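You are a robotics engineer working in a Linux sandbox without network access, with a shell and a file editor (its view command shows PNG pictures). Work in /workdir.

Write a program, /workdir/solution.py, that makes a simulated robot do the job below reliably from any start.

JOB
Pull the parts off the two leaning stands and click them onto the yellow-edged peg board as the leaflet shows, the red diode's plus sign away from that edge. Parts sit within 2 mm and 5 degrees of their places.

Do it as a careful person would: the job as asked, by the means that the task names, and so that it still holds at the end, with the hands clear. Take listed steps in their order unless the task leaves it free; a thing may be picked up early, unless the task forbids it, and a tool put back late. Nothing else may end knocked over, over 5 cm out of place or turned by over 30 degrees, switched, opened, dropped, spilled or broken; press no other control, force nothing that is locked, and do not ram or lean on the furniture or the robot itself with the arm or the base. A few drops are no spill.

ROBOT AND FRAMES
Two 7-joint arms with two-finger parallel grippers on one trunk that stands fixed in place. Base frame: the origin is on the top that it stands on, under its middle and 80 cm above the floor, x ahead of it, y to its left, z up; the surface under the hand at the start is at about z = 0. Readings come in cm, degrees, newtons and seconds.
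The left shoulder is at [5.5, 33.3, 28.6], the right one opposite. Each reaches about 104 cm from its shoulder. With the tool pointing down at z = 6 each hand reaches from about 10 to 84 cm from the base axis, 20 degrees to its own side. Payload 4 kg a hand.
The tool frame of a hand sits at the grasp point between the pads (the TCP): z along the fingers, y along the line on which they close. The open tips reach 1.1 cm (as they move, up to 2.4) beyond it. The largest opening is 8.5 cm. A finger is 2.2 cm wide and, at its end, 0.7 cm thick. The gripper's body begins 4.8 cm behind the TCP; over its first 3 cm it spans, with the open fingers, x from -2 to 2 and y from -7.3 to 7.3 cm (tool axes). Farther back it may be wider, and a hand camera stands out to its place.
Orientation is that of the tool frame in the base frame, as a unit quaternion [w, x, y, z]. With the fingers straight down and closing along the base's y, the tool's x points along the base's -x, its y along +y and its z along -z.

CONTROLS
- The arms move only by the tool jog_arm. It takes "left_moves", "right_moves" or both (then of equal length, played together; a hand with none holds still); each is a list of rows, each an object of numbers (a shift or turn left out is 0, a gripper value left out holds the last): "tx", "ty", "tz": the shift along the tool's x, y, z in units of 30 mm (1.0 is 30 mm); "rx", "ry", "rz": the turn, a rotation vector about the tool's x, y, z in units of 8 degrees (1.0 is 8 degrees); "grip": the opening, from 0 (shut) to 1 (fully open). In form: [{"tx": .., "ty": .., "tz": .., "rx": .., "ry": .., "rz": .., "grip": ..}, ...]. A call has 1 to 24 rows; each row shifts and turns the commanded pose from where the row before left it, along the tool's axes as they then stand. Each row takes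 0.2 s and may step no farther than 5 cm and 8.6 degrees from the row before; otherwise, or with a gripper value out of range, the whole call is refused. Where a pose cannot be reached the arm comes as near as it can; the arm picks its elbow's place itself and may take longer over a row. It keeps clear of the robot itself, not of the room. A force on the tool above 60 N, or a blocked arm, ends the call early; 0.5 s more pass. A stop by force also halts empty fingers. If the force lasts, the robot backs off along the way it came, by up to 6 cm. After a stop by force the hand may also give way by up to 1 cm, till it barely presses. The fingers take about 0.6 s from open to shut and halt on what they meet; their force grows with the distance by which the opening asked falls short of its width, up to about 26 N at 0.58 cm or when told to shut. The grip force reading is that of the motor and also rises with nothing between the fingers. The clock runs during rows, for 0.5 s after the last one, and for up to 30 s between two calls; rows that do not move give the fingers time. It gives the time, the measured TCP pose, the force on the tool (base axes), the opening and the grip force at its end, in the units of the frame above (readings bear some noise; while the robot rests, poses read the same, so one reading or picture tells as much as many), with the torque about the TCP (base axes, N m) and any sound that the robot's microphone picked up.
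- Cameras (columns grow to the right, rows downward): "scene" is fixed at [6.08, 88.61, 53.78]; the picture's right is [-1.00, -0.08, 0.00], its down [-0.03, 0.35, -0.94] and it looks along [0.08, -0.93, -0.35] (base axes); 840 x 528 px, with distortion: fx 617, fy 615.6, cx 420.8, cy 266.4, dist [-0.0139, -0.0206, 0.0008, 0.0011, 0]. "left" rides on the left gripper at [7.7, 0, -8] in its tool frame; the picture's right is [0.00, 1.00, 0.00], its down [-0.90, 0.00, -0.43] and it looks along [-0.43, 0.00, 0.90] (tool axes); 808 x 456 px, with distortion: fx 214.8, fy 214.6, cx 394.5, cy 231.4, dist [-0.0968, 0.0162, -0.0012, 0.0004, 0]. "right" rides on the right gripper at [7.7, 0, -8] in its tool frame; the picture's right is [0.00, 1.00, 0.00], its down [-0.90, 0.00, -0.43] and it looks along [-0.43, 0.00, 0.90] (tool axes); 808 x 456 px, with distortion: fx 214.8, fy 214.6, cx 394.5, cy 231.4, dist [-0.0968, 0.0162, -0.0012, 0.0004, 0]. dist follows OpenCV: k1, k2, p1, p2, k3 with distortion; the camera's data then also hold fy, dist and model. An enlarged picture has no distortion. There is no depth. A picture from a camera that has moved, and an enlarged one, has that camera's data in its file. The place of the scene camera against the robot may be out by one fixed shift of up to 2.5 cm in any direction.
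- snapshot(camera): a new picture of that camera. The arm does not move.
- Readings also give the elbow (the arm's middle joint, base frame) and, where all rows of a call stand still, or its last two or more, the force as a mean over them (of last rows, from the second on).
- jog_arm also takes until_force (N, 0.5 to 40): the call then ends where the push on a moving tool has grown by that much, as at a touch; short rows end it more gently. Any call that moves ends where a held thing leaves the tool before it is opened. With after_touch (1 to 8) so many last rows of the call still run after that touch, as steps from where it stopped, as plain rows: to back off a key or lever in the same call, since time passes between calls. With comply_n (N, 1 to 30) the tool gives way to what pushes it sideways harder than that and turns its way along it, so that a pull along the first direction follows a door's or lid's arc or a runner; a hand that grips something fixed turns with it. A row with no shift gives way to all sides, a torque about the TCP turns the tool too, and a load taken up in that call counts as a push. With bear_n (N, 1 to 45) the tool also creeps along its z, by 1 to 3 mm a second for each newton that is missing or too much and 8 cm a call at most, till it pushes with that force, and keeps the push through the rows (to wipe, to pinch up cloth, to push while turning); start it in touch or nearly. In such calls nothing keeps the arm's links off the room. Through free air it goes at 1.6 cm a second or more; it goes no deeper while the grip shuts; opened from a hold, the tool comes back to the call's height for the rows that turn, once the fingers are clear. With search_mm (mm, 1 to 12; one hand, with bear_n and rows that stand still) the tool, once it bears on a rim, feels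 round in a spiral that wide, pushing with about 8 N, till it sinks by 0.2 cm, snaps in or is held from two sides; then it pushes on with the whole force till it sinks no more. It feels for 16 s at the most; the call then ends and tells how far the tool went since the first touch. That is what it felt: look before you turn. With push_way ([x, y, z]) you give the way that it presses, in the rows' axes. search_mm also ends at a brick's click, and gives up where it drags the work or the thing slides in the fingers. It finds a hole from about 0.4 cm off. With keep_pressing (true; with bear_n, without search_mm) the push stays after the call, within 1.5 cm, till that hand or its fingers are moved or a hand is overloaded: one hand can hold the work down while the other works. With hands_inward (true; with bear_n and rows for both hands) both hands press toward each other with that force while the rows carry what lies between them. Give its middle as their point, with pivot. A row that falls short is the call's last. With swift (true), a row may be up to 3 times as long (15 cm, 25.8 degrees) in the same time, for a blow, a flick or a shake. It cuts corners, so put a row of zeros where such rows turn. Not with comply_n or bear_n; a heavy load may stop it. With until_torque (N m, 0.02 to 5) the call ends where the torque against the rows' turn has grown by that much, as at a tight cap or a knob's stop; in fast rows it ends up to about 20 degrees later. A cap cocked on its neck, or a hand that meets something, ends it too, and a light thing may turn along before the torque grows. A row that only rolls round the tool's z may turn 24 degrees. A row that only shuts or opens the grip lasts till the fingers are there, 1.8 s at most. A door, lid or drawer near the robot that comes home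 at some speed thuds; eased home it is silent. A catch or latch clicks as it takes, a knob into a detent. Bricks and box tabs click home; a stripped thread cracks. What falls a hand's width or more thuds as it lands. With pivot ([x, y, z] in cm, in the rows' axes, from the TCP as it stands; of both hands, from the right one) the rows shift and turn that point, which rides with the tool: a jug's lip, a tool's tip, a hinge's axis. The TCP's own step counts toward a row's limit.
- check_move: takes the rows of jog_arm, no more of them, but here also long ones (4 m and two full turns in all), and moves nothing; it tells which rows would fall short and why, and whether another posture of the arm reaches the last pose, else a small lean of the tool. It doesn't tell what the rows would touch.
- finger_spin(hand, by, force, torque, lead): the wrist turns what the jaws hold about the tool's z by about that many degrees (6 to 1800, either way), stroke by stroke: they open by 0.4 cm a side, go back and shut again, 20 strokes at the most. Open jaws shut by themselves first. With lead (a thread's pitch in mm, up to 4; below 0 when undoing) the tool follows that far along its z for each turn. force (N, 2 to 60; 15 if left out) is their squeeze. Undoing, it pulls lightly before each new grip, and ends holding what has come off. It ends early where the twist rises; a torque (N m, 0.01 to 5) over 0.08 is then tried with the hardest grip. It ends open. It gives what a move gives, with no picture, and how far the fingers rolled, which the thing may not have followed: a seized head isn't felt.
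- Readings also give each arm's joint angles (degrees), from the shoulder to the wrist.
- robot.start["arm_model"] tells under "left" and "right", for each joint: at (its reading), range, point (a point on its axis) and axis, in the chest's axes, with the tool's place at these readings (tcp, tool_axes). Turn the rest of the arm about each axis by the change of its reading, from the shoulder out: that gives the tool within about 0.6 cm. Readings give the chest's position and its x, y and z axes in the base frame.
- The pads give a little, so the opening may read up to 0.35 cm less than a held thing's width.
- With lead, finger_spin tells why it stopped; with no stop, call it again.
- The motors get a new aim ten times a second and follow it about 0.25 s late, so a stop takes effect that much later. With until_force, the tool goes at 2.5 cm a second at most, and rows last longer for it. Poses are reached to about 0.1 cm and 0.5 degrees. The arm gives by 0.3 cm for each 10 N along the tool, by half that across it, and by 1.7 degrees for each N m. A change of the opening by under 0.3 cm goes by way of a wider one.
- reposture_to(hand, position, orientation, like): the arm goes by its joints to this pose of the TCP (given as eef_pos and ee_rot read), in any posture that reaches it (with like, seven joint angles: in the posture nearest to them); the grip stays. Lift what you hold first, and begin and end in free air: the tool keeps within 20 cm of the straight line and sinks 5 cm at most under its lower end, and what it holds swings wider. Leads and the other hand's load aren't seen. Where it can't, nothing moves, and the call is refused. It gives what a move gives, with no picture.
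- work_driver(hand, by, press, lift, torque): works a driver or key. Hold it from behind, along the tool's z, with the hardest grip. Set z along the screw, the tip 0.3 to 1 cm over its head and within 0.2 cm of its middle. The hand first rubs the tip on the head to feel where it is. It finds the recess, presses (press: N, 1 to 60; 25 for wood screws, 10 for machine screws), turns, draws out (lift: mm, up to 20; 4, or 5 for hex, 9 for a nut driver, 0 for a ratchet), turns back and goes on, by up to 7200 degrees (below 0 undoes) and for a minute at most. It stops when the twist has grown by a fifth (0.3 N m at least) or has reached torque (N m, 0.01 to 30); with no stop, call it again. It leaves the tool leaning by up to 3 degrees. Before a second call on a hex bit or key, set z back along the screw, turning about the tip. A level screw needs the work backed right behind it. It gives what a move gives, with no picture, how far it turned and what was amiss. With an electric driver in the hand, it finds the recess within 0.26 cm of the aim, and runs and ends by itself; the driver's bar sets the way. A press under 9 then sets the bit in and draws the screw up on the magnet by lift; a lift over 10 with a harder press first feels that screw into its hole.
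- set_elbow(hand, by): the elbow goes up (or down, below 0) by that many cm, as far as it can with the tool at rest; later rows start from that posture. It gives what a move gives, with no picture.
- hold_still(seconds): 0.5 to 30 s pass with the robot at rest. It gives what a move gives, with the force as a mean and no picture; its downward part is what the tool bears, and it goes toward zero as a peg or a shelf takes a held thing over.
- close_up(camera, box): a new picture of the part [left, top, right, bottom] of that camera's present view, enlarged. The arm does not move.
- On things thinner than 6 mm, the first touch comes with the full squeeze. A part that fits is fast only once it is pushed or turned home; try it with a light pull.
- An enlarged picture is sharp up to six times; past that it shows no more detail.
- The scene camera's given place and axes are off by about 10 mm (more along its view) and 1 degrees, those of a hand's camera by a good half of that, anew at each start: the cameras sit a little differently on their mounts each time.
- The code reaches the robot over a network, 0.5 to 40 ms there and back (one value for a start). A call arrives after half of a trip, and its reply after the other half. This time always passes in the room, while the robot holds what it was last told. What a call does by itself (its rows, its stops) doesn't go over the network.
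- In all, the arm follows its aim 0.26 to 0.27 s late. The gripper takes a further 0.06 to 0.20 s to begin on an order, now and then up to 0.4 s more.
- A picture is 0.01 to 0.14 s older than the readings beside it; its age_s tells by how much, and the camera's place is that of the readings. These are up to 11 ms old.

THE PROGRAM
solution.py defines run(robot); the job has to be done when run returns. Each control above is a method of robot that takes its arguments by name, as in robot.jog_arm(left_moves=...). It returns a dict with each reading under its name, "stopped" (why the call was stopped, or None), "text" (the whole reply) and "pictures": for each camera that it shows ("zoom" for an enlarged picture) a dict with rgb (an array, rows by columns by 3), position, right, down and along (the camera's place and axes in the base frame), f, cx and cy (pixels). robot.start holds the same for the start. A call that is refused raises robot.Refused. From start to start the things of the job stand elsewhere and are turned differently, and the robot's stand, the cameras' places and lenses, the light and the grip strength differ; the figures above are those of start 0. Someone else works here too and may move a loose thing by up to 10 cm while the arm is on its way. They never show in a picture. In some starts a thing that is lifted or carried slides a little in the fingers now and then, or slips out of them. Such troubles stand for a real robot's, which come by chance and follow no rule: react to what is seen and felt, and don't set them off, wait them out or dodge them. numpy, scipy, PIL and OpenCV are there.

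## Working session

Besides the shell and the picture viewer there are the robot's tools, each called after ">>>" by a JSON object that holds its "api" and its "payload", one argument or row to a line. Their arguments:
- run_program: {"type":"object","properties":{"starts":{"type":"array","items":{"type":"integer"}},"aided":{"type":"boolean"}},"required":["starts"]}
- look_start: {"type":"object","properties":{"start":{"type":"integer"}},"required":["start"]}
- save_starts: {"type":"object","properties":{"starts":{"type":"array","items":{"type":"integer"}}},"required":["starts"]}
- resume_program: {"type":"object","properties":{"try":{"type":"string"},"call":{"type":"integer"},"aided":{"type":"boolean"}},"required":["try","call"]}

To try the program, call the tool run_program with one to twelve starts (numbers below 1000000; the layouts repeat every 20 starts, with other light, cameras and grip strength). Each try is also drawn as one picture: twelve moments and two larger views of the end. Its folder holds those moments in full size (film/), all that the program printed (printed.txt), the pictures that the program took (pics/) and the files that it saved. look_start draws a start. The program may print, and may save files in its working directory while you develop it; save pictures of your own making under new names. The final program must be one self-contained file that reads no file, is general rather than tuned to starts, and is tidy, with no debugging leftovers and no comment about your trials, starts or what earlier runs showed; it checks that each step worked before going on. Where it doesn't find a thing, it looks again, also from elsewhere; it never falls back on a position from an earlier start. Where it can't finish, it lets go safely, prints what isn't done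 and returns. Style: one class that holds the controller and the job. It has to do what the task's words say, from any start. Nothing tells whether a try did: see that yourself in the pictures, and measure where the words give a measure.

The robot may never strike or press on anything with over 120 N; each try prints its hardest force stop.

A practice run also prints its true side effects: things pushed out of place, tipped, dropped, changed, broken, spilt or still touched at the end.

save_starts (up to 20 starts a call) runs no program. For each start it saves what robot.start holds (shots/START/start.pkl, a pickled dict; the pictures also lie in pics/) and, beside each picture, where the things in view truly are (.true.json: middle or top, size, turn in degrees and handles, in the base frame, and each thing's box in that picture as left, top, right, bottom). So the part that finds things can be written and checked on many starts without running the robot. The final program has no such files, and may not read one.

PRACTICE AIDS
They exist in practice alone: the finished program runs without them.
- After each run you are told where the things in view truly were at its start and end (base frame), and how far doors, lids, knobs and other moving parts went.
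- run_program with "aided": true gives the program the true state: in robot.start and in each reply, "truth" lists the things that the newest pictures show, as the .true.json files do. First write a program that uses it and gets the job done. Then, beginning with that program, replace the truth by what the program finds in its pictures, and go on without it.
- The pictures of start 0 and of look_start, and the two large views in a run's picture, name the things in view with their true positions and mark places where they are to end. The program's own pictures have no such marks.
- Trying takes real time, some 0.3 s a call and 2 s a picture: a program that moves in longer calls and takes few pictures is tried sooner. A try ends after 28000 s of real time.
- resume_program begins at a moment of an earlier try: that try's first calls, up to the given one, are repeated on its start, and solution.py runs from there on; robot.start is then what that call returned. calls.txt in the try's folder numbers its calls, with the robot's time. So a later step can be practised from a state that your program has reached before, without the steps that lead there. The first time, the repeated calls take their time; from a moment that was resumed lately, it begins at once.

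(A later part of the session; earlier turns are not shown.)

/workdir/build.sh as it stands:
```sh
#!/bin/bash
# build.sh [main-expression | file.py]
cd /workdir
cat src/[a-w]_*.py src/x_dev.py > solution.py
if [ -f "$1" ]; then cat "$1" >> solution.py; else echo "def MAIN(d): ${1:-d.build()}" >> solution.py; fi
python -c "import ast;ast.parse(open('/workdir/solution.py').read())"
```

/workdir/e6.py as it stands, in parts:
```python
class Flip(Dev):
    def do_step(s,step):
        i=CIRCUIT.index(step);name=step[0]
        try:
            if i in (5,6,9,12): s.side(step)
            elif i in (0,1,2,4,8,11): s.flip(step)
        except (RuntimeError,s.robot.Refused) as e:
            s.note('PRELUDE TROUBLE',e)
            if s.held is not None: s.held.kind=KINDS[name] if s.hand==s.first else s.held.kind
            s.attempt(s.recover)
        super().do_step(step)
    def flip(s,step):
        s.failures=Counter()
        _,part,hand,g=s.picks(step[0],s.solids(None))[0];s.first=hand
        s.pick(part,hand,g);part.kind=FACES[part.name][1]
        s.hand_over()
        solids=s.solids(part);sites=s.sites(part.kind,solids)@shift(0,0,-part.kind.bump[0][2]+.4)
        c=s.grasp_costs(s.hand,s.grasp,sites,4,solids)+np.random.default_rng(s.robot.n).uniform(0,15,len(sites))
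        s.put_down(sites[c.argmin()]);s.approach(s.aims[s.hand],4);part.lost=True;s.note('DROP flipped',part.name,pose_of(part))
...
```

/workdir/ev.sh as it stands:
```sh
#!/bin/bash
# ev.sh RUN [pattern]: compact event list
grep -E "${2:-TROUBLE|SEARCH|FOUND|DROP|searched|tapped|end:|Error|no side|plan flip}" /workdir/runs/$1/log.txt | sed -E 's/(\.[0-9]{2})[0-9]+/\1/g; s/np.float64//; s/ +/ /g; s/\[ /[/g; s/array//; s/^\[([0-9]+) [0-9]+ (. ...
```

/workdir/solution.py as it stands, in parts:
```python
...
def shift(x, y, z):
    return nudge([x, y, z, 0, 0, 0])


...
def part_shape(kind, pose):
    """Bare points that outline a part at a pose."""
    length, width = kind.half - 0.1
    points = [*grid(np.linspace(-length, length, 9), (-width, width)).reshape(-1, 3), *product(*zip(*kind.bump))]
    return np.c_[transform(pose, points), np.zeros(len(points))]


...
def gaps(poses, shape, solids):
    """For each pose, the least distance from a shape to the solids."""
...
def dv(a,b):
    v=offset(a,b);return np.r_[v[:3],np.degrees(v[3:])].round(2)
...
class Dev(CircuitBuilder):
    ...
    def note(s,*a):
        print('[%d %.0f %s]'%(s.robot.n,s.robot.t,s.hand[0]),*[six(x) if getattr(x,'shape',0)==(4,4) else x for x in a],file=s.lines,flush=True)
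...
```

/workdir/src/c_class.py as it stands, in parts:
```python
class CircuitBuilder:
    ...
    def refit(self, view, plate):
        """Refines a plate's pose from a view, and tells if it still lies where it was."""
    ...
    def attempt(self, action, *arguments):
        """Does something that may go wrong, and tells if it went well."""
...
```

```bash
cd /workdir; sed -n 1,400p src/c_class.py
```

```text
class CircuitBuilder:
    """Works with one hand at a time while the other is parked.

    A plate is a record of a pose and its holes; a part is a record of its name, the face that is up
    (kind), the plate that it lies on and its pose on that plate (place).  The grip of a held part is
    its pose in the tool.
    """

    def __init__(self, robot):
        self.robot, self.state = robot, robot.start
        self.hand = HANDS[1]
        self.aims = {hand: self.tool(hand) for hand in HANDS}
        self.openings = dict.fromkeys(HANDS, FULL_OPENING)
        self.shoulders = {hand: np.add(robot.start["chest position"], robot.start["arm_model"][hand]["point"][0] * (1 - UP))
                          for hand in HANDS}
        self.cameras = {hand: np.linalg.inv(self.tool(hand)) @ camera_pose(robot.start["pictures"][hand])
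                        for hand in HANDS}
        self.mounts = {hand: np.eye(4) for hand in HANDS}
        self.parked = set()
        self.table = Record(pose=np.eye(4), holes=None)
        self.board = Record(pose=None, holes=BOARD_HOLES)
        self.stands, self.leaflet, self.parts = [], None, []
        self.held = self.grasp = self.grip = None
        self.hands = ()  # those whose cameras are calibrated
        self.snapped, self.failures = False, Counter()  # in the present step
        self.trouble = None

    # ------------------------------------------------------------ moving

    def tool(self, hand=None):
        hand = hand or self.hand
        pose = shift(*self.state[hand + "_eef_pos"])
        pose[:3, :3] = Rotation.from_quat(np.roll(self.state[hand + "_ee_rot"], -1)).as_matrix()
        return pose

    def holding(self):
        return -0.9 < self.state[self.hand + "_opening"] - self.grasp.width < 0.4

    def heed(self, reply):
        """Takes in the readings and sounds of a move."""
        self.state = reply
        self.snapped |= "snap" in reply["text"]
        if self.held is not None and not self.holding():
            part, self.held = self.held, None
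            self.aims[self.hand] = self.tool()
            part.plate, part.place, part.lost = self.table, self.tool() @ self.grip, True
            raise RuntimeError(f"the {part.name} has slipped out of the fingers")

    def send(self, rows, **options):
        self.heed(self.robot.jog_arm(**{self.hand + "_moves": rows}, **options))
        return self.state["stopped"]

    def jog(self, poses, trust=0.25, **options):
        """Goes through the poses, and tells if it got there unstopped.

        The rows are steps from the robot's own aim, which cannot be read; the belief about it
        leans toward each reading by the given trust.
        """
        rows = rows_through(self.aims[self.hand], poses)
        for first in range(0, len(rows), 24):
            if self.send(rows[first:first + 24], **options):
                self.aims[self.hand] = self.tool()
                return False
        self.aims[self.hand] = poses[-1] @ nudge(trust * offset(poses[-1], self.tool()))
        return True

    def creep(self, goal, step=0.4, force=10, trust=0.25):
        """Goes straight and slowly to a pose, and tells if it got there without a touch."""
        return self.jog(line(self.aims[self.hand], goal, step), trust, until_force=force)

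    def settle(self, goal):
        """Creeps to a pose and works off what friction leaves of the way."""
        for _ in range(4):
            if not self.creep(goal, trust=0.5) or np.linalg.norm(offset(goal, self.tool())[:3]) < 0.07:
                break

    def set_opening(self, opening):
        if opening != self.openings[self.hand]:
            self.openings[self.hand] = opening
            self.send([{"grip": min(opening / FULL_OPENING, 1)}, {}])

    def solids(self, but):
        """All that a hand has to keep clear of, but for one part."""
        found = [block(np.eye(4), (-200, -200, -50), (200, 200, 0)),
                 rod((0, 0, 0), (0, 0, 4), 4), rod((-8, 0, 8.5), (4, 0, 8.5), 2.8), rod((-1, 0, 8), (-14, 0, 80), 2)]
        found += [rod(shoulder * (1, 1, 0), shoulder + 14 * UP, 4.9) for shoulder in self.shoulders.values()]
        if self.board.pose is not None:
            found.append(block(self.board.pose, (-10.3, -11, -2), (10.3, 10.4, SEAT)))
        if len(self.stands) < 2:
            found.append(block(np.eye(4), (-200, -200, 0), (200, 200, 17)))
        if self.leaflet is None:
            found.append(block(np.eye(4), (52, -200, 0), (200, 200, 25)))
        else:
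            found.append(block(self.leaflet, (-40, 0, -20), (40, 30.5, 0.5)))
        for stand in self.stands:
            found.append(block(stand.pose, (-7, -11.5, -8), (7, 11.3, SEAT)))
            ground = shift(*stand.pose[:2, 3], 0) @ turn("z", -90)
            outside = np.sign(offset(ground, self.board.pose)[0]) * -37
            found.append(block(ground, (outside - 27, -60, 0), (outside + 27, 60, 7)))
        for part in self.parts:
            if part is not but and not part.lost:
                kind, pose = part.kind, pose_of(part)
                found += [block(pose, (*-kind.half, 0), (*kind.half, THICK)), block(pose, *kind.bump)]
        return found

    def shape(self):
        """The outline of the working hand and what it holds."""
        if self.held is None:
            return hand_shape(self.openings[self.hand])
        return np.r_[hand_shape(self.grasp.width), part_shape(self.held.kind, self.grip)]

    def room(self, hand, poses, shape, solids):
        """For each pose, the gap around the hand; -inf where it is out of reach."""
        room, reached = np.full(len(poses), -np.inf), in_reach(self.shoulders[hand], poses)
        room[reached] = gaps(poses[reached], shape, solids)
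        return room

    def exits(self, hand, pose, shape, solids):
        """Poses in the open that a straight shift from a pose leads to: the nearest few at each height."""
        least = min(0, gaps(pose[None], shape, solids)[0]) - 0.05
        found = []
        for height in (0, 2, 4, 7, 10, 14, 19, 25):
            ends = nudge(np.c_[ASIDE, np.full(len(ASIDE), height), np.zeros((len(ASIDE), 3))]) @ pose
            ends = ends[self.room(hand, ends, shape, solids + [LOW_THINGS]) > TRAVEL_GAP]
            found += islice((end for end in ends[:12]
                             if self.room(hand, line(pose, end, 0.7), shape, solids).min() > least), 3)
        return found

    def routes(self, start, goal):
        """Free ways between poses, the shortest first: a slow leg out, a swing in the open, a slow leg in."""
        shape, solids = self.shape(), self.solids(self.held)
        roll = self.state[self.hand + "_joint angles"][6]
        step = offset(start, goal)
        if np.linalg.norm(step[:3]) < 9 and np.linalg.norm(step[3:]) < 0.25:
            least = min(0, *gaps(np.array([start, goal]), shape, solids)) - 0.05
            if self.room(self.hand, line(start, goal, 0.7), shape, solids).min() > least:
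                yield [line(start, goal, 0.5)]
        pairs = product(self.exits(self.hand, start, shape, solids), self.exits(self.hand, goal, shape, solids))
        for a, b in sorted(pairs, key=lambda pair: np.linalg.norm(np.diff(np.array([start, *pair, goal])[:, :3, 3], axis=0), axis=1) @ (1.5, 1, 1.5)):
            middle = swing(self.shoulders[self.hand], a, b, roll)
            if self.room(self.hand, middle, shape, solids + [LOW_THINGS]).min() > TRAVEL_GAP:
                yield [line(start, a, 0.8), middle, line(b, goal, 0.8)]

    def confirmed(self, legs):
        """Whether the robot itself finds all of a route in reach."""
        poses = np.concatenate([leg[::-1][::len(leg) // 7 + 1][::-1] for leg in legs])
        rows = rows_through(self.aims[self.hand], poses)
        return "fall short" not in self.robot.check_move(**{self.hand + "_moves": rows})["text"]

    def follow(self, goal):
        """Takes the best route to a pose, and tells if there was one."""
        for legs in islice(self.routes(self.aims[self.hand], goal), 0, 16, 3):
            if self.confirmed(legs):
                for index, leg in enumerate(legs):
                    if np.abs(offset(self.aims[self.hand], leg[-1])).max() < 0.01:
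                        continue
                    if not (self.jog(leg) if index == 1 else self.jog(leg, until_force=12)):
                        raise RuntimeError(f"the {self.hand} hand was stopped on its way: {self.state['stopped']}")
                    if index == 1:
                        self.heed(self.robot.set_elbow(hand=self.hand, by=30))
                return True
        return False

    def hub(self, toward):
        """A high, upright pose on the way from the shoulder to a point, with the wrist unwound."""
        shoulder = self.shoulders[self.hand]
        bearing = np.degrees(np.arctan2(toward[1] - shoulder[1], toward[0] - shoulder[0]))
        return shift(*shoulder[:2], 32) @ turn("z", bearing) @ shift(41, 0, 0) @ turn("z", 180) @ DOWN

    def reposture(self, goal):
        """Goes by the joints from one high pose to another, and ends with the elbow up."""
        like = joint_angles(self.shoulders[self.hand], goal[None])[0]
        rotation = np.roll(Rotation.from_matrix(goal[:3, :3]).as_quat(), 1)
        self.heed(self.robot.reposture_to(hand=self.hand, position=goal[:3, 3].tolist(),
                                          orientation=rotation.tolist(), like=like.tolist()))
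        self.aims[self.hand] = goal

    def rise(self):
        """Brings the hand to a height where it may move by its joints, and tells if it is there."""
        pose = self.aims[self.hand]
        return pose[2, 3] > 27 or self.follow(self.hub(pose[:, 3]))

    def travel(self, goal):
        """Goes to a pose, if need be by way of a hub, and tells if it got there."""
        if self.follow(goal):
            return True
        if self.rise():
            self.reposture(self.hub(goal[:, 3]))
        return self.follow(goal)

    def approach(self, goal, back):
        """Goes to the open pose next to a goal that lies most nearly so far back along the tool."""
        shape, solids, ideal = self.shape(), self.solids(self.held), goal @ shift(0, 0, -back)
        room = self.room(self.hand, line(goal, ideal, 0.7), shape, solids)
        ends = [ideal] if room.min() > 0 and room[-1] > TRAVEL_GAP else self.exits(self.hand, goal, shape, solids)
        if not ends or not self.travel(min(ends, key=lambda end: np.linalg.norm(end - ideal))):
            raise RuntimeError(f"the {self.hand} hand finds no way to {goal[:3, 3].round(1)}")

    def close_in(self, goal):
        if not self.follow(goal):
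            raise RuntimeError(f"the {self.hand} hand cannot reach {goal[:3, 3].round(1)}")

    def park(self):
        if self.hand not in self.parked:
            pose = self.aims[self.hand]
            if not (self.rise() or self.creep(shift(0, 0, 32 - pose[2, 3]) @ pose, 1)):
                raise RuntimeError(f"the {self.hand} hand finds no way up")
            self.reposture(self.hub(self.shoulders[self.hand] * (2, 1.3, 1)))
            self.parked.add(self.hand)

    def use(self, hand, toward):
        """Parks the other hand and turns this one toward a point."""
        if hand != self.hand or hand in self.parked:
            self.park()
            self.hand = hand
            self.parked.discard(hand)
            self.reposture(self.hub(toward))

    # ------------------------------------------------------------ looking

    def snapshot(self):
        return make_view(self.robot.snapshot(camera=self.hand)["pictures"][self.hand], self.mounts[self.hand])

    def zoom(self, pose, half):
        """An enlarged view of a patch of a plane."""
        lens = make_view(self.robot.start["pictures"][self.hand], np.eye(4))
        lens.pose = self.tool() @ self.cameras[self.hand] @ self.mounts[self.hand]
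        pixels = project(lens, transform(pose, grid((-half[0], half[0]), (-half[1], half[1])).reshape(-1, 3)))
        size = np.array(lens.rgb.shape[1::-1])
        box = np.r_[np.clip(pixels.min(0), 0, size - 60), np.clip(pixels.max(0), 60, size)]
        picture = self.robot.close_up(camera=self.hand, box=box.astype(int).tolist())["pictures"]["zoom"]
        return make_view(picture, self.mounts[self.hand])

    def viewpoints(self, target):
        """Open poses from which the camera faces a plane, and how poor and far each is."""
        lean, bearing, roll, away = np.array(list(product((0, 15, 30, 45), range(0, 360, 45), range(0, 360, 30),
                                                          (30, 38, 48)))).T
        turns = Rotation.from_euler("ZYZ", np.c_[bearing, lean, roll - bearing], degrees=True).as_rotvec()
        sights, solids = target @ nudge(np.c_[0 * turns, turns]), self.solids(self.held)
        poses = sights @ DOWN @ nudge(np.c_[-self.cameras[self.hand][:3, 3] - away[:, None] * UP, 0 * turns])
        way = offset(self.aims[self.hand], poses)
        hidden = gaps(sights, np.array([(0, 0, z, 0.2 * z) for z in range(5, 30, 4)]), solids) < 0
        costs = ((lean / 22) ** 2 + (away - 30) / 8 + np.linalg.norm(way[:, :3], axis=1) / 40 + 5 * hidden
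                 + np.linalg.norm(way[:, 3:], axis=1) / 3 + strain(self.shoulders[self.hand], poses))
        free = self.room(self.hand, poses, self.shape(), solids + [LOW_THINGS]) > TRAVEL_GAP + 1
        return poses[free], costs[free]

    def looks(self, target, count):
        """Goes to one viewpoint of a plane after another, each with the camera elsewhere."""
        poses, costs = self.viewpoints(target)
        ways = unit((poses @ self.cameras[self.hand] - target)[:, :3, 3])
        for _ in range(min(count, len(poses))):
            best = costs.argmin()
            costs += 4 * np.exp(-6 * ((ways - ways[best]) ** 2).sum(1)) + kinship(poses[best], poses)
            if self.travel(poses[best]):
                yield poses[best]

    def find_board(self):
        """Looks for the board by its yellow edge, first from where the hand is."""
        around = self.board.pose if self.board.pose is not None else shift(*AHEAD)
        for _ in chain([None], self.looks(around, 4)):
            for guess in board_guesses(self.snapshot()):
                view = self.zoom(guess, (12, 12))
                fit = find_plate(view, guess, BOARD_HOLES)
                if fit and has_yellow_edge(view, fit.pose):
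                    self.board.pose = fit.pose
                    return True
        return False

    def calibrate(self):
        """Finds how the hand's camera is mounted from views of the board; returns wide views taken meanwhile."""
        poses, costs = self.viewpoints(self.board.pose)
        axes, seen, wide = poses[:, :3, :3], [], []
        for _ in range(min(12, len(poses))):
            sets = np.array([axes] + [np.broadcast_to(turned, axes.shape) for turned, _, _ in seen])
            spread = sets - sets.mean(0)
            gain = np.linalg.slogdet(np.einsum("snij,snik->njk", spread, spread) + 0.05 * np.eye(3))[1]
            best = (gain - 0.3 * costs).argmax()
            costs += 20 * kinship(poses[best], poses) ** 8
            if not self.travel(poses[best]):
                continue
            view = self.zoom(self.board.pose, (12, 12))
            fit = find_plate(view, self.board.pose, BOARD_HOLES)
            if fit and has_yellow_edge(view, fit.pose):
                seen.append((axes[best], view.stated, fit.marks))
                wide.append(self.snapshot())
                self.mounts[self.hand], self.board.pose, miss = fit_mount(seen, fit.pose)
                if miss > 0.06:  # the board has been moved between the views
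                    seen, self.board.pose = [], fit.pose
                if len(seen) == 4:
                    return [Record(**{**vars(view), "pose": view.stated @ self.mounts[self.hand]}) for view in wide]
            elif self.find_board():
                seen = []
        return None

    def find_stand(self, side):
        """Looks for a stand to one side of the board; returns its plate and a view of it."""
        near = shift(self.board.pose[0, 3] - 4, self.board.pose[1, 3] + 22 * side, STAND_HEIGHT)
        for _ in self.looks(near @ turn("z", -90) @ turn("x", STAND_TILT), 4):
            for guess in stand_guesses(self.snapshot(), near[:, 3], self.leaflet):
                if all(np.linalg.norm(offset(guess, stand.pose)[:3]) > 12 for stand in self.stands):
                    stand = Record(pose=guess, holes=STAND_HOLES, views=[])
                    if self.view_stand(stand):
                        return stand
        raise RuntimeError("a stand is not to be seen")

    def view_stand(self, stand):
        view = self.zoom(stand.pose, (8, 12))
        fit = find_plate(view, stand.pose, STAND_HOLES)
        if fit:
            stand.pose = fit.pose
            stand.views.append((view, fit.pose))
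        return fit is not None

    def take_stock(self):
        """Lists the parts that the views of the stands show, and tells if all are there."""
        self.parts = []
        pegs = nudge(np.c_[lattice(9, 15).reshape(-1, 3) / 2 + SEAT * UP, np.zeros((135, 3))])
        for name, kind in KINDS.items():
            wanted, seen = sum(step[0] == name for step in CIRCUIT), []
            for stand, heading in product(self.stands, range(0, 360, 90)):
                for view, pose in stand.views:
                    places = pegs @ turn("z", heading)
                    seen += [(score, stand, np.linalg.inv(pose) @ read_heading([view], kind, pose @ place))
                             for score, place in zip(likeness(view, kind, pose @ places, 0.2), places) if score > 0.9]
            for _, stand, place in sorted(seen, key=lambda entry: -entry[0]):
                if wanted and self.unoccupied(kind, stand.pose @ place):
                    self.parts.append(Record(name=name, kind=kind, plate=stand, place=place, fast=False, lost=False))
                    wanted -= 1
        return len(self.parts) == len(CIRCUIT)

    def unoccupied(self, kind, pose):
        """Whether a part at a pose would be clear of the listed parts."""
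        others = [block(pose_of(part), (*-part.kind.half, -0.3), (*part.kind.half, 0.4)) for part in self.parts]
        return not others or gaps(pose[None], part_shape(kind, np.eye(4)), others)[0] > 0

    def survey(self):
        """Finds the board, the leaflet, the stands and the parts on them."""
        self.stands = []
        self.use("left", AHEAD)
        views = self.find_board() and self.calibrate()
        if not views:
            raise RuntimeError("the board is not to be seen")
        self.leaflet = find_leaflet(views, self.board.pose)
        for side in (1, -1):
            self.stands.append(self.find_stand(side))
        looks = [self.looks(stand.pose, 3) for stand in self.stands]
        for index in (1, 0) * 3:
            if self.take_stock():
                break
            if next(looks[index], None) is not None:
                self.view_stand(self.stands[index])
        for name in (Counter(step[0] for step in CIRCUIT) - Counter(part.name for part in self.parts)).elements():
            self.parts.append(Record(name=name, kind=KINDS[name], plate=self.stands[0], place=np.eye(4),
                                     fast=False, lost=True))
        self.use("right", self.board.pose[:, 3])
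        self.hands = HANDS if self.calibrate() else HANDS[:1]

    def refit(self, view, plate):
        """Refines a plate's pose from a view, and tells if it still lies where it was."""
        expected = level(plate.pose) if plate is self.board else plate.pose
        fit = fit_plate(view, expected, plate.holes, 0.6, (0.3, 0.3, 0.15, 0.4, 0.4, 1.5))
        if not fit or fit.count < 5:
            return False
        move = offset(plate.pose, recentre(view, fit.pose, plate.holes))
        if np.linalg.norm(move[:3]) > 0.6 or np.linalg.norm(move[3:]) > 0.04:
            return False
        plate.pose = fit.pose
        return True

    def check_part(self, part):
        """Refines the pose of a part that lies before the hand, and tells if it is there."""
        view = self.zoom(pose_of(part), (7.5, 6))
        leeway = LOOSE
        if part.plate.holes and self.refit(view, part.plate):
            leeway = (0.15, 0.15, 0.03, 0.3, 0.3, 2)
        expected = pose_of(part)
        pose, score = spot_part(view, part.kind, expected, leeway)
        self.note("check", part.name, dv(expected, pose), round(score, 2))
        if score > 0.45:
            part.place = np.linalg.inv(part.plate.pose) @ pose
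        return score > 0.45

    def check_grip(self, view):
        """Measures how the held part sits in the hand."""
        tool = view.stated @ np.linalg.inv(self.cameras[self.hand])
        leeway = (0.1, 0.5, 0.12, 4, 1.5, 3) if self.grasp.lengthwise else (0.5, 0.1, 0.12, 1.5, 3, 2)
        expected = tool @ np.linalg.inv(self.grasp.pose)
        pose, score = spot_part(view, self.held.kind, expected, leeway)
        self.note("grip", dv(expected, pose), round(score, 2))
        if score > 0.3:
            self.grip = np.linalg.inv(tool) @ pose
        return score > 0.3

    def has_room(self, kind, pose):
        """Whether a part at a pose would lie outside all that is known to be solid."""
        spine = pose @ nudge([(x, 0, THICK / 2, 0, 0, 0) for x in np.linspace(-1, 1, 9) * (kind.half[0] - 0.5)])
        return (gaps(spine, np.zeros((1, 4)), self.solids(None)) < -0.05).sum() < 3
```

```bash
cd /workdir; sed -n 400,780p src/c_class.py
```

```text
        return (gaps(spine, np.zeros((1, 4)), self.solids(None)) < -0.05).sum() < 3

    def guesses(self, views, kind, middle):
        """The likeliest few poses of a stray part near a point."""
        known = [(part.kind, pose_of(part)) for part in self.parts
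                 if not part.lost and kind.tone in (part.kind.tone, "light")]
        views = [without(view, known) for view in views]
        planes = [shift(*middle[:2], z) for z in (0, 1.5)]
        planes += [stand.pose @ shift(0, 0, 0.3) for stand in self.stands
                   if np.linalg.norm(stand.pose[:2, 3] - middle[:2]) < 25]
        poses = [pose for view, plane in product(views, planes) for pose in sweep(view, kind, plane, 16)]
        poses.sort(key=lambda pose: -sum(likeness(view, kind, pose[None], reach)[0]
                                         for view, reach in product(views, (0.2, 0.4))))
        found = []
        for pose in poses:
            if len(found) < 3 and all(np.linalg.norm((pose - other)[:3, 3]) > 1.5 for other in found):
                found += [pose] * int(self.has_room(kind, pose))
        return found

    def best_fit(self, views, guesses):
        """Of guesses (kind and pose) at a stray part, the score, kind and pose of that which the views bear out."""
        fits = [(kind, *home_in(views, kind, pose)) for kind, pose in guesses]
        fits = [(score, kind, pose) for kind, pose, score in fits if self.has_room(kind, pose)]
        return max(fits, key=lambda fit: fit[0], default=(0, None, None))

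    def ground(self, pose):
        """The plane on which a stray part lies, brought to its place."""
        under = [stand.pose for stand in self.stands if (np.abs(offset(stand.pose, pose)[:3]) < (7, 12, 2)).all()]
        plane = np.array(under[0] if under else np.eye(4))
        plane[:3, 3] = pose[:3, 3]
        return plane

    def search(self, part, step):
        """Looks for a lost part, first where it was lost, and notes how it lies."""
        places = [shift(*pose_of(part)[:2, 3], 2), self.board.pose, *(stand.pose for stand in self.stands),
                  *(shift(x, 0, 0) @ self.board.pose for x in (-18, 14))]
        faces = FACES[part.name]
        for hand, place in product(sorted(self.hands, key=lambda hand: hand != self.hand), places):
            self.use(hand, place[:, 3])
            views = [self.zoom(place, (15, 15)) for _ in self.looks(place, 3)]
            if len(views) < 2:
                continue
            guesses = [(kind, pose) for kind in faces for pose in self.guesses(views, kind, place[:3, 3])]
            score, kind, pose = self.best_fit(views, guesses + [(faces[0], self.board.pose @ seats(step)[0])])
            self.note("SEARCH", part.name, place, score, kind and kind.roll, pose)
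            if score < 0.55:
                continue
            views = [self.zoom(pose, (7.5, 7.5)) for _ in self.looks(self.ground(pose), 3)]
            score, kind, pose = self.best_fit(views, [(kind, pose) for kind in faces if len(views) > 1])
            if score > 0.68:
                if kind.roll != 90:
                    kind, pose = read_face(views, part.name, pose)
                self.note("FOUND", score, kind.roll, pose, self.true(part.name, pose))
                # A part that lies rolled is gripped half upright, so that the lower finger clears the ground.
                lie = np.linalg.inv(self.ground(pose)) @ pose
                place = pose @ turn("x", -0.4 * np.degrees(np.arctan2(lie[2, 1], lie[2, 2])))
                part.kind, part.plate, part.place, part.lost = kind, self.table, place, False
                return
        raise LookupError(f"the {part.name} is nowhere to be seen")

    # ------------------------------------------------------------ planning

    def grasp_costs(self, hand, grasp, poses, lift, solids):
        """For a part at each of many poses, what it costs to have it in a grasp there; inf if that cannot be."""
        shape, tools = hand_shape(grasp.opening), poses @ grasp.pose
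        room = self.room(hand, tools, shape, solids)
        free = room > -SQUEEZE
        room[free] = np.minimum(room[free], self.room(hand, poses[free] @ shift(0, 0, lift) @ grasp.pose, shape, solids))
        costs = 6 * strain(self.shoulders[hand], tools) + 400 * np.clip(-room, 0, 1)
        return np.where(room > -SQUEEZE, costs, np.inf)

    def seat_costs(self, step, hand, grasp, solids):
        costs = self.grasp_costs(hand, grasp, self.board.pose @ seats(step), HOVER, solids)
        return costs + 30 * (grasp.tilt < -20) + LAST_RESORT * (grasp.gap < 0)

    def sites(self, kind, solids):
        """Free poses for a part: on the table before and behind the board, and aslant on the board's pegs."""
        x, y = self.board.pose[:2, 3]
        poses = [shift(along, y + aside, 0) @ turn("z", heading) for along, aside, heading
                 in product(np.arange(10, x + 30, 2.5), range(-12, 13, 3), range(0, 360, 30))]
        poses += [self.board.pose @ shift(*hole + PEG_TOP * UP) @ turn("z", heading)
                  for hole, heading in product(lattice(4, 4).reshape(-1, 3), range(45, 360, 90))]
        return np.array(poses)[gaps(np.array(poses), part_shape(kind, shift(0, 0, 1.6)), solids) > 1.5]

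    def onward_costs(self, step, sites, solids):
        """What it costs to bring a part from each site to the step's seat."""
        ways = sorted(((grasp.cost + self.seat_costs(step, hand, grasp, solids).min(), hand, grasp)
                       for hand in self.hands for grasp in grasps(KINDS[step[0]])), key=lambda way: way[0])
        onward = [cost + self.grasp_costs(hand, grasp, sites, 4, solids) for cost, hand, grasp in ways[:10]]
        distances = np.linalg.norm((sites - self.board.pose)[:, :2, 3], axis=1)
        return np.min(onward, 0).clip(max=LAST_RESORT) + 0.3 * distances + 100 * (sites[:, 2, 3] > 0)

    def picks(self, name, solids):
        """The ways to have a part of a kind in hand, each with its cost, the cheapest first."""
        if self.held is not None:
            return [(0, self.held, self.hand, self.grasp)]
        loose = [part for part in self.parts if part.name == name and not part.fast]
        loose = [part for part in loose if part.plate.holes != STAND_HOLES][:1] or loose
        poses = np.array([pose_of(part) for part in loose])
        found = [(cost + grasp.cost + 4 * (hand != self.hand) + self.penalty(hand, grasp), part, hand, grasp)
                 for hand, grasp in product(self.hands, grasps(loose[0].kind))
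                 for cost, part in zip(self.grasp_costs(hand, grasp, poses, PULL, solids), loose) if cost < np.inf]
        return sorted(found, key=lambda pick: pick[0])

    def penalty(self, hand, grasp):
        return 40 * self.failures[hand, grasp.key] ** 2

    def passable(self, part, hand, grasp, end):
        """Whether a hand with a part gets out into the open from where it picks it and from where it leaves it."""
        shape = np.r_[hand_shape(grasp.width), part_shape(part.kind, np.linalg.inv(grasp.pose))]
        poses = [end @ shift(0, 0, HOVER)] + [pose_of(part) @ shift(0, 0, PULL)] * (self.held is None)
        return all(self.exits(hand, pose @ grasp.pose, shape, self.solids(part)) for pose in poses)

    def plan(self, step):
        """The cheapest way to a step's seat: a part, a hand, a grasp, and a site to regrip at or None."""
        picks = self.picks(step[0], self.solids(self.held))
        solids, plans = self.solids(picks[0][1] if picks else None), []
        for cost, part, hand, grasp in picks:
            if part.kind.roll:
                if self.held is not None or self.passable(part, hand, grasp, pose_of(part)):
                    self.note("plan flip", round(cost), hand, grasp.key)
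                    return part, hand, grasp, None
                continue
            costs = cost + self.seat_costs(step, hand, grasp, solids)
            costs += self.penalty(hand, grasp) * (self.held is not None)
            plans.append((costs.min(), part, hand, grasp, self.board.pose @ seats(step)[costs.argmin()], False))
        for regrip in (False, True) if plans else ():
            if regrip:
                sites = self.sites(KINDS[step[0]], solids)
                onward = self.onward_costs(step, sites, solids)
                for cost, part, hand, grasp in picks[:10] if len(sites) else []:
                    costs = cost + REGRIP_COST + onward + self.grasp_costs(hand, grasp, sites, 4, solids)
                    plans += [(costs[i], part, hand, grasp, sites[i], True) for i in costs.argsort()[:3]]
            for cost, part, hand, grasp, end, aside in sorted(plans, key=lambda plan: plan[0]):
                if cost < (np.inf if regrip else picks[0][0] + REGRIP_COST) and self.passable(part, hand, grasp, end):
                    self.note("plan", step, round(cost), hand, grasp.key, pose_of(part), end if aside else "")
                    return part, hand, grasp, end if aside else None
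        raise RuntimeError(f"no {step[0]} can be brought to its seat")

    # ------------------------------------------------------------ handling

    def grab(self, part, grasp, shut=0.0):
        """Closes the fingers on a part, toward the given opening."""
        def over(height):
            return pose_of(part) @ shift(0, 0, height) @ grasp.pose

        self.set_opening(grasp.opening)
        self.approach(over(PULL), 4.5)
        if not self.check_part(part):
            part.lost = True
            raise RuntimeError(f"the {part.name} is not where it was")
        self.close_in(over(PULL))
        self.settle(over(PULL))
        self.creep(over(0), 0.2, 6)
        self.note("at", dv(over(0), self.tool()))
        self.grasp = grasp
        self.set_opening(shut)
        self.note("closed", self.state[self.hand + "_opening"], round(grasp.width, 2), self.state[self.hand + "_force"])
        if not self.holding():
            self.set_opening(grasp.opening)
            self.creep(over(PULL))
            part.lost = part.plate is self.table
            raise RuntimeError(f"the fingers missed the {part.name}")
        self.held, self.grip = part, np.linalg.inv(grasp.pose)

    def pick(self, part, hand, grasp):
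        self.use(hand, pose_of(part)[:, 3])
        self.grab(part, grasp)
        if not self.creep(pose_of(part) @ shift(0, 0, PULL) @ grasp.pose, 0.25, 20):
            raise RuntimeError(f"the {part.name} does not come off")

    def meet(self, goals):
        """Goes by the joints to the easiest of some poses high between the shoulders."""
        shoulder = self.shoulders[self.hand]
        if not self.rise():
            raise RuntimeError(f"the {self.hand} hand finds no way up")
        self.parked.discard(self.hand)
        self.reposture(self.hub(shoulder * (2, 1, 1)))
        self.reposture(goals[strain(shoulder, np.array(goals)).argmin()])

    def take_over(self, part, pose, fingers):
        """Gently grips a part that the other hand holds out at about a pose, beside that hand's fingers, if any."""
        self.meet([pose @ turn("z", heading) @ shift(0, 0, 10) @ DOWN for heading in (0, 180)])
        view = self.zoom(pose, (7.5, 4))
        pose, _ = max((spot_part(view, kind, pose, LOOSE) for kind in FACES[part.name][:2]), key=lambda fit: fit[1])
        part.plate, (part.kind, part.place) = self.table, read_face([view], part.name, pose)
        taken = None if fingers is None else offset(part.place, fingers)[0]
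        hold = 0 if taken is None else taken - np.copysign(HANDS_APART, taken)
        self.note("handover", part.kind.roll, pose, taken, hold)
        grasp = min((make_grasp(KINDS[part.name], heading, hold, 0, DEEP_GAP) for heading in (0, 180)),
                    key=lambda grasp: np.linalg.norm(offset(self.tool(), part.place @ grasp.pose)[3:]))
        self.grab(part, grasp, grasp.width - 0.3)

    def hand_over(self):
        """Passes the held part to the other hand, which so gets it by another face."""
        part, giver, taker = self.held, self.hand, HANDS[self.hand == HANDS[0]]
        kind, given = part.kind, self.grasp
        meeting = shift(*MEETING) @ turn("x", np.sign(self.shoulders[taker][1]) * kind.roll / 2)
        self.meet([meeting @ turn("z", heading) @ np.linalg.inv(self.grip) for heading in (0, 180)])
        self.check_grip(self.zoom(self.tool() @ self.grip, (7.5, 4)))
        grip = self.grip
        middle = self.tool() @ grip @ shift(0, 0, THICK / 2 if kind.roll == 180 else KINDS[part.name].half[1])
        pose = max((middle @ turn("x", roll) @ shift(0, 0, -THICK / 2) for roll in (kind.roll, -kind.roll)),
                   key=lambda pose: pose[:3, 2] @ self.shoulders[taker])
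        fingers = None if given.lengthwise else self.tool() @ np.linalg.inv(given.pose) @ shift(given.hold, 0, 0)
        self.hand, self.held = taker, None
        if self.attempt(self.take_over, part, pose, fingers):
            leaving, staying = giver, taker
        else:
            leaving, staying = taker, giver
            self.grasp, self.grip, part.kind, part.lost = given, grip, kind, False
        self.hand, self.held = leaving, None
        self.set_opening(min(self.state[leaving + "_opening"] + 1.5, FULL_OPENING))
        self.hand = staying
        self.set_opening(0)
        self.hand = leaving
        self.creep(self.aims[leaving] @ shift(0, 0, -9), 1)
        self.attempt(self.park)
        self.hand, self.held = staying, part
        if staying == giver:
            raise self.trouble

    def release(self, plate, place):
        """Lets go of the held part and draws back from it."""
        part, self.held = self.held, None
        part.plate, part.place = plate, place
        self.set_opening(self.grasp.opening - 0.1)
        self.creep(shift(0, 0, 1.6) @ self.aims[self.hand], force=15)

    def put_down(self, site):
        def over(height):
            return site @ shift(0, 0, height) @ np.linalg.inv(self.grip)

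        self.approach(over(PULL), 3)
        self.check_grip(self.zoom(self.tool() @ self.grip, (5, 4)))
        self.close_in(over(PULL))
        self.creep(over(-0.3), 0.15, 4)
        self.note("down", dv(site, self.tool() @ self.grip))
        self.release(self.table, site)

    def bear(self, **options):
        """Presses straight down on what the hand touches."""
        self.send([{}, {}], bear_n=PRESS_FORCE, push_way=(-self.tool()[2, :3]).tolist(), **options)
        self.aims[self.hand] = self.tool()

    def insert(self, seat):
        """Pushes the held part down at a pose, feeling round it if need be, and tells if it went in."""
        def over(height):
            return seat @ shift(0, 0, height) @ np.linalg.inv(self.grip)

        self.settle(over(0.7))
        self.creep(over(-0.6), 0.12, 7)
        self.note("pressed", dv(seat, self.tool() @ self.grip), self.state[self.hand + "_force"], self.snapped)
        if not self.snapped:
            self.bear(search_mm=5)
            self.note("searched", dv(seat, self.tool() @ self.grip), self.state[self.hand + "_force"], self.snapped)
        return self.snapped or offset(seat, self.tool() @ self.grip)[2] < 0.2

    def tap(self, part):
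        """Presses a part that lies in its seat home with the shut fingers."""
        def over(height):
            return pose_of(part) @ shift(0, 0, height) @ self.grasp.pose

        top = part.kind.bump[1][2] + tip_reach(0) - tip_reach(self.grasp.width)
        self.close_in(over(top + 0.5))
        self.set_opening(0)
        self.creep(over(0), 0.2, 4)
        self.bear()
        self.note("tapped", dv(over(0), self.tool()), self.state[self.hand + "_force"])
        self.creep(over(top + 0.5), force=15)

    def press_on(self, step):
        """Clicks the held part onto its seat."""
        def hover():
            return self.board.pose @ seat @ shift(0, 0, HOVER) @ np.linalg.inv(self.grip)

        part = self.held
        seat = seats(step)[self.seat_costs(step, self.hand, self.grasp, self.solids(part)).argmin()]
        self.approach(hover(), 4.5)
        if not self.refit(self.zoom(self.board.pose, (12, 12)), self.board):
            raise RuntimeError("the board is not where it was")
        self.close_in(hover())
        view = self.zoom(self.board.pose @ seat @ shift(0, 0, 1), (8, 8))
        before = self.board.pose
        self.note("refit", self.refit(view, self.board), dv(before, self.board.pose))
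        self.check_grip(view)
        if not self.insert(self.board.pose @ seat):
            self.creep(hover(), force=20)
            raise RuntimeError(f"the {part.name} does not go into its seat")
        self.release(self.board, seat)
        if not self.snapped:
            self.tap(part)
        self.approach(self.aims[self.hand], 4)
        part.lost = not self.check_part(part)
        if part.lost or not self.snapped:
            raise RuntimeError(f"the {part.name} does not click on")

    # ------------------------------------------------------------ the job

    def recover(self):
        """Draws back into the open and looks where the board is now."""
        if self.held is None and self.openings[self.hand] == 0:
            self.set_opening(self.grasp.opening)
        self.approach(self.aims[self.hand], 4)
        if not self.find_board():
            raise RuntimeError("the board is not to be seen")

    def is_done(self, step):
        """Whether a part has clicked and is seen in the step's seat; if so, it is noted as fast."""
        for part, seat in product(self.parts, seats(step)):
            if self.snapped and part.name == step[0] and part is not self.held and not part.lost:
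                if np.linalg.norm(offset(self.board.pose @ seat, pose_of(part)) * (1, 1, 1, 2, 2, 4)) < 0.7:
                    part.plate, part.place, part.fast = self.board, seat, True
                    return True
        return False

    def advance(self, step):
        """Brings a part one move nearer to the step's seat."""
        for part in self.parts:
            if part.lost and part.name == step[0]:
                return self.search(part, step)
        part, hand, grasp, site = self.plan(step)
        self.failures[hand, grasp.key] += 1
        if self.held is None:
            self.pick(part, hand, grasp)
        if part.kind.roll:
            self.hand_over()
        elif site is None:
            self.press_on(step)
        else:
            self.put_down(site)
        self.failures[hand, grasp.key] -= 1

    def attempt(self, action, *arguments):
        """Does something that may go wrong, and tells if it went well."""
        try:
            action(*arguments)
        except (RuntimeError, self.robot.Refused) as trouble:
            self.note("TROUBLE", trouble)
            self.trouble = trouble
            return False
        return True

    def do_step(self, step):
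        self.snapped, self.failures, well = False, Counter(), True
        for _ in range(ATTEMPTS):
            well = self.attempt(self.advance, step) if well else self.attempt(self.recover)
            if self.is_done(step):
                return
        raise RuntimeError(f"the {step[0]} could not be put on ({self.trouble})")

    def lay_aside(self):
        """Lays the held part on the free table or, failing that, on whatever is below it."""
        solids = self.solids(self.held)
        sites = self.sites(self.held.kind, solids)
        for index in self.grasp_costs(self.hand, self.grasp, sites, 4, solids).argsort()[:3]:
            if self.held is not None:
                self.attempt(self.put_down, sites[index])
        if self.held is not None:
            self.creep(shift(0, 0, -self.tool()[2, 3]) @ self.aims[self.hand], force=4)
            self.release(self.table, self.tool() @ self.grip)

    def build(self):
        """Does the job, or else says what is left of it; either way the hands end empty and parked."""
        steps = list(CIRCUIT)
        try:
            if not any(self.attempt(self.survey) for _ in range(3)):
                raise self.trouble
            while steps:
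                self.do_step(steps[0])
                steps.pop(0)
        except (RuntimeError, LookupError, self.robot.Refused) as trouble:
            print(f"Stopped: {trouble}. Not on the board: {', '.join(step[0] for step in steps)}.")
        if self.held is not None:
            self.attempt(self.lay_aside)
        self.attempt(self.park)
```

```bash
cd /workdir; for s in $(ls runs | grep ^030); do echo == $s; ./ev.sh $s 'TROUBLE|SEARCH|FOUND|DROP|searched|tapped|end:|Error|no side|plan flip|handover|closed' 120 | head -20; done
```

```text
== 030_start62
81r PRELUDE TROUBLE the right hand cannot reach [29. 31.2 7.3]
101r TROUBLE the right hand cannot reach [29. 31.2 7.3]
129r closed 4.69 4.74 [-0.6, 0.5, 0.5]
144r searched [0.15 0.26 0.25 3.93 -0.57 0.34] [-0.2, 0.1, 1.0] True
161r closed 2.1 2.06 [-0.7, -1.1, 0.5]
173l handover 180 [38.1 -0.47 40.02 179.48 -0.46 90.48] 0.09 -2.60
182l closed 2.16 2.06 [0.7, -0.4, 0.0]
 s.put_down(sites[c.argmin()]);s.approach(s.aims[s.hand],4);part.lost=True;s.note('DROP flipped',part.name,pose_of(part)
ValueError: attempt to get argmin of an empty sequence
186l end: real 339 s, lowest elbow 46 {'reposture_to': 48.7, 'snapshot': 26.7, 'close_up': 36.4, 'check_move': 23.7, 'jo
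== 030_start63
87l closed 4.69 4.74 [0.1, 0.5, -0.1]
99r handover 180 [37.87 0.33 39.97 5.72 1.09 88.37] -0.06 2.63
108r closed 4.69 4.74 [0.7, -0.5, 0.1]
 s.put_down(sites[c.argmin()]);s.approach(s.aims[s.hand],4);part.lost=True;s.note('DROP flipped',part.name,pose_of(part)
ValueError: attempt to get argmin of an empty sequence
112r end: real 257 s, lowest elbow 50 {'reposture_to': 73.6, 'snapshot': 22.3, 'check_move': 9.7, 'jog_arm': 91.3, 'set_
== 030_start65
94r closed 4.71 4.74 [-0.5, -0.7, 0.6]
101r PRELUDE TROUBLE the supply has slipped out of the fingers
121r SEARCH supply 0.91 0 [39.04 -11.85 0.01 -6.26 0.54 -0.87]
137r FOUND 0.98 0 [39.06 -11.82 0.01 -6.27 0.04 0.65] ('true', ([-0.06, 0.03, 1.29]), -97.0, 0)
147r closed 4.65 4.74 [-1.2, -0.3, 0.3]
178r closed 2.08 2.06 [0.2, 1.0, 0.3]
190l handover 180 [38.24 -0.44 39.95 -179.38 -0.67 90.45] -0.28 2.41
199l closed 2.13 2.06 [1.4, -0.3, 0.7]
 s.put_down(sites[c.argmin()]);s.approach(s.aims[s.hand],4);part.lost=True;s.note('DROP flipped',part.name,pose_of(part)
ValueError: attempt to get argmin of an empty sequence
203l end: real 411 s, lowest elbow 47 {'reposture_to': 51.9, 'snapshot': 27.1, 'close_up': 44.9, 'check_move': 26.0, 'jo
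== 030_start66
85r closed 4.71 4.74 [-1.0, -2.0, 0.7]
97l handover 180 [38.01 -0.43 40.02 -1.4 0.29 -89.38] 0.00 -2.69
107l closed 4.72 4.74 [0.3, 0.2, -0.1]
 s.put_down(sites[c.argmin()]);s.approach(s.aims[s.hand],4);part.lost=True;s.note('DROP flipped',part.name,pose_of(part)
ValueError: attempt to get argmin of an empty sequence
111l end: real 236 s, lowest elbow 46 {'reposture_to': 56.7, 'snapshot': 22.4, 'close_up': 27.4, 'check_move': 7.5, 'jog
== 030_start70
120r closed 4.68 4.74 [-0.1, -0.6, 0.4]
132l handover 180 [38. -0.62 39.95 -0.89 -0.23 -89.81] -0.07 2.62
142l closed 4.72 4.74 [-0.8, -0.2, -0.2]
 s.put_down(sites[c.argmin()]);s.approach(s.aims[s.hand],4);part.lost=True;s.note('DROP flipped',part.name,pose_of(part)
ValueError: attempt to get argmin of an empty sequence
146l end: real 311 s, lowest elbow 49 {'reposture_to': 63.7, 'snapshot': 30.0, 'close_up': 39.7, 'check_move': 12.3, 'jo
== 030_start74
132l closed 4.68 4.74 [-0.3, 0.5, 0.5]
144r handover 180 [38.02 0.5 39.97 1.64 0.42 88.84] 0.04 -2.65
154r closed 4.67 4.74 [0.5, -1.3, 0.4]
 s.put_down(sites[c.argmin()]);s.approach(s.aims[s.hand],4);part.lost=True;s.note('DROP flipped',part.name,pose_of(part)
ValueError: attempt to get argmin of an empty sequence
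158r end: real 339 s, lowest elbow 50 {'reposture_to': 68.8, 'snapshot': 30.8, 'close_up': 42.3, 'check_move': 13.6, 'jo
```

```bash
cd /workdir; python - <<'E'
import re
p='src/c_class.py';s=open(p).read()
s=s.replace("""        return np.array(poses)[gaps(np.array(poses), part_shape(kind, shift(0, 0, 1.6)), solids) > 1.5]
""","""        poses = np.array(poses) @ shift(0, 0, -kind.bump[0][2])
        return poses[gaps(poses, part_shape(kind, shift(0, 0, 1.6)), solids) > 1.5]
""")
s=s.replace("""        except (RuntimeError, self.robot.Refused) as trouble:
            self.note("TROUBLE", trouble)""","""        except (RuntimeError, ValueError, cv2.error, self.robot.Refused) as trouble:
            self.note("TROUBLE", repr(trouble) if not isinstance(trouble, (ValueError, cv2.error)) else traceback.format_exc())""")
s=s.replace("""        try:
            if not any(self.attempt(self.survey) for _ in range(3)):
                raise self.trouble
""","""        try:
            if not any(self.attempt(self.survey) for _ in range(3)):
                raise RuntimeError(self.trouble)
""")
s=s.replace("except (RuntimeError, LookupError, self.robot.Refused) as trouble:","except (RuntimeError, LookupError) as trouble:")
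s=s.replace("""        before = self.board.pose
        self.note("refit", self.refit(view, self.board), dv(before, self.board.pose))
""","""        self.refit(view, self.board)
""")
open(p,'w').write(s)
p='e6.py';s=open(p).read()
s=s.replace("@shift(0,0,-part.kind.bump[0][2]+.4)","@shift(0,0,.4)")
s=s.replace("except (RuntimeError,s.robot.Refused) as e:","except (RuntimeError,ValueError,s.robot.Refused) as e:")
s=s.replace("elif i in (0,1,2,4,8,11): s.flip(step)","elif i in (1,2,4,8,11): s.flip(step)")
open(p,'w').write(s)
E
cat e5.py; ./build.sh e6.py; grep -c . solution.py
```

```text
class Drop(Dev):
    P=0.5
    def do_step(s,step):
        if not hasattr(s,'rng'): s.rng=np.random.default_rng(int(s.board.pose[0,3]*1000))
        s.due=s.rng.uniform()<s.P; s.when=s.rng.choice([0,1,1,1,2])
        super().do_step(step)
    def jog(s,poses,trust=0.25,**o):
        f=sys._getframe(1)
        if s.held is not None and getattr(s,'due',0) and f.f_code.co_name=='follow' and f.f_locals['index']>=s.when:
            s.due=False
            rows=rows_through(s.aims[s.hand],poses[:s.rng.integers(len(poses))+1])
            for r in rows[-2:]: r['grip']=min(1,(s.grasp.width+1.2)/8.5)
            for i in range(0,len(rows),24): s.state=s.robot.jog_arm(**{s.hand+'_moves':rows[i:i+24]})
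            s.note('DROP',s.held.name,s.tool()@s.grip)
            s.send([{'grip':0},{},{},{}])
        return super().jog(poses,trust,**o)
def MAIN(d):
    d.__class__=Drop
    d.build()
1304
```

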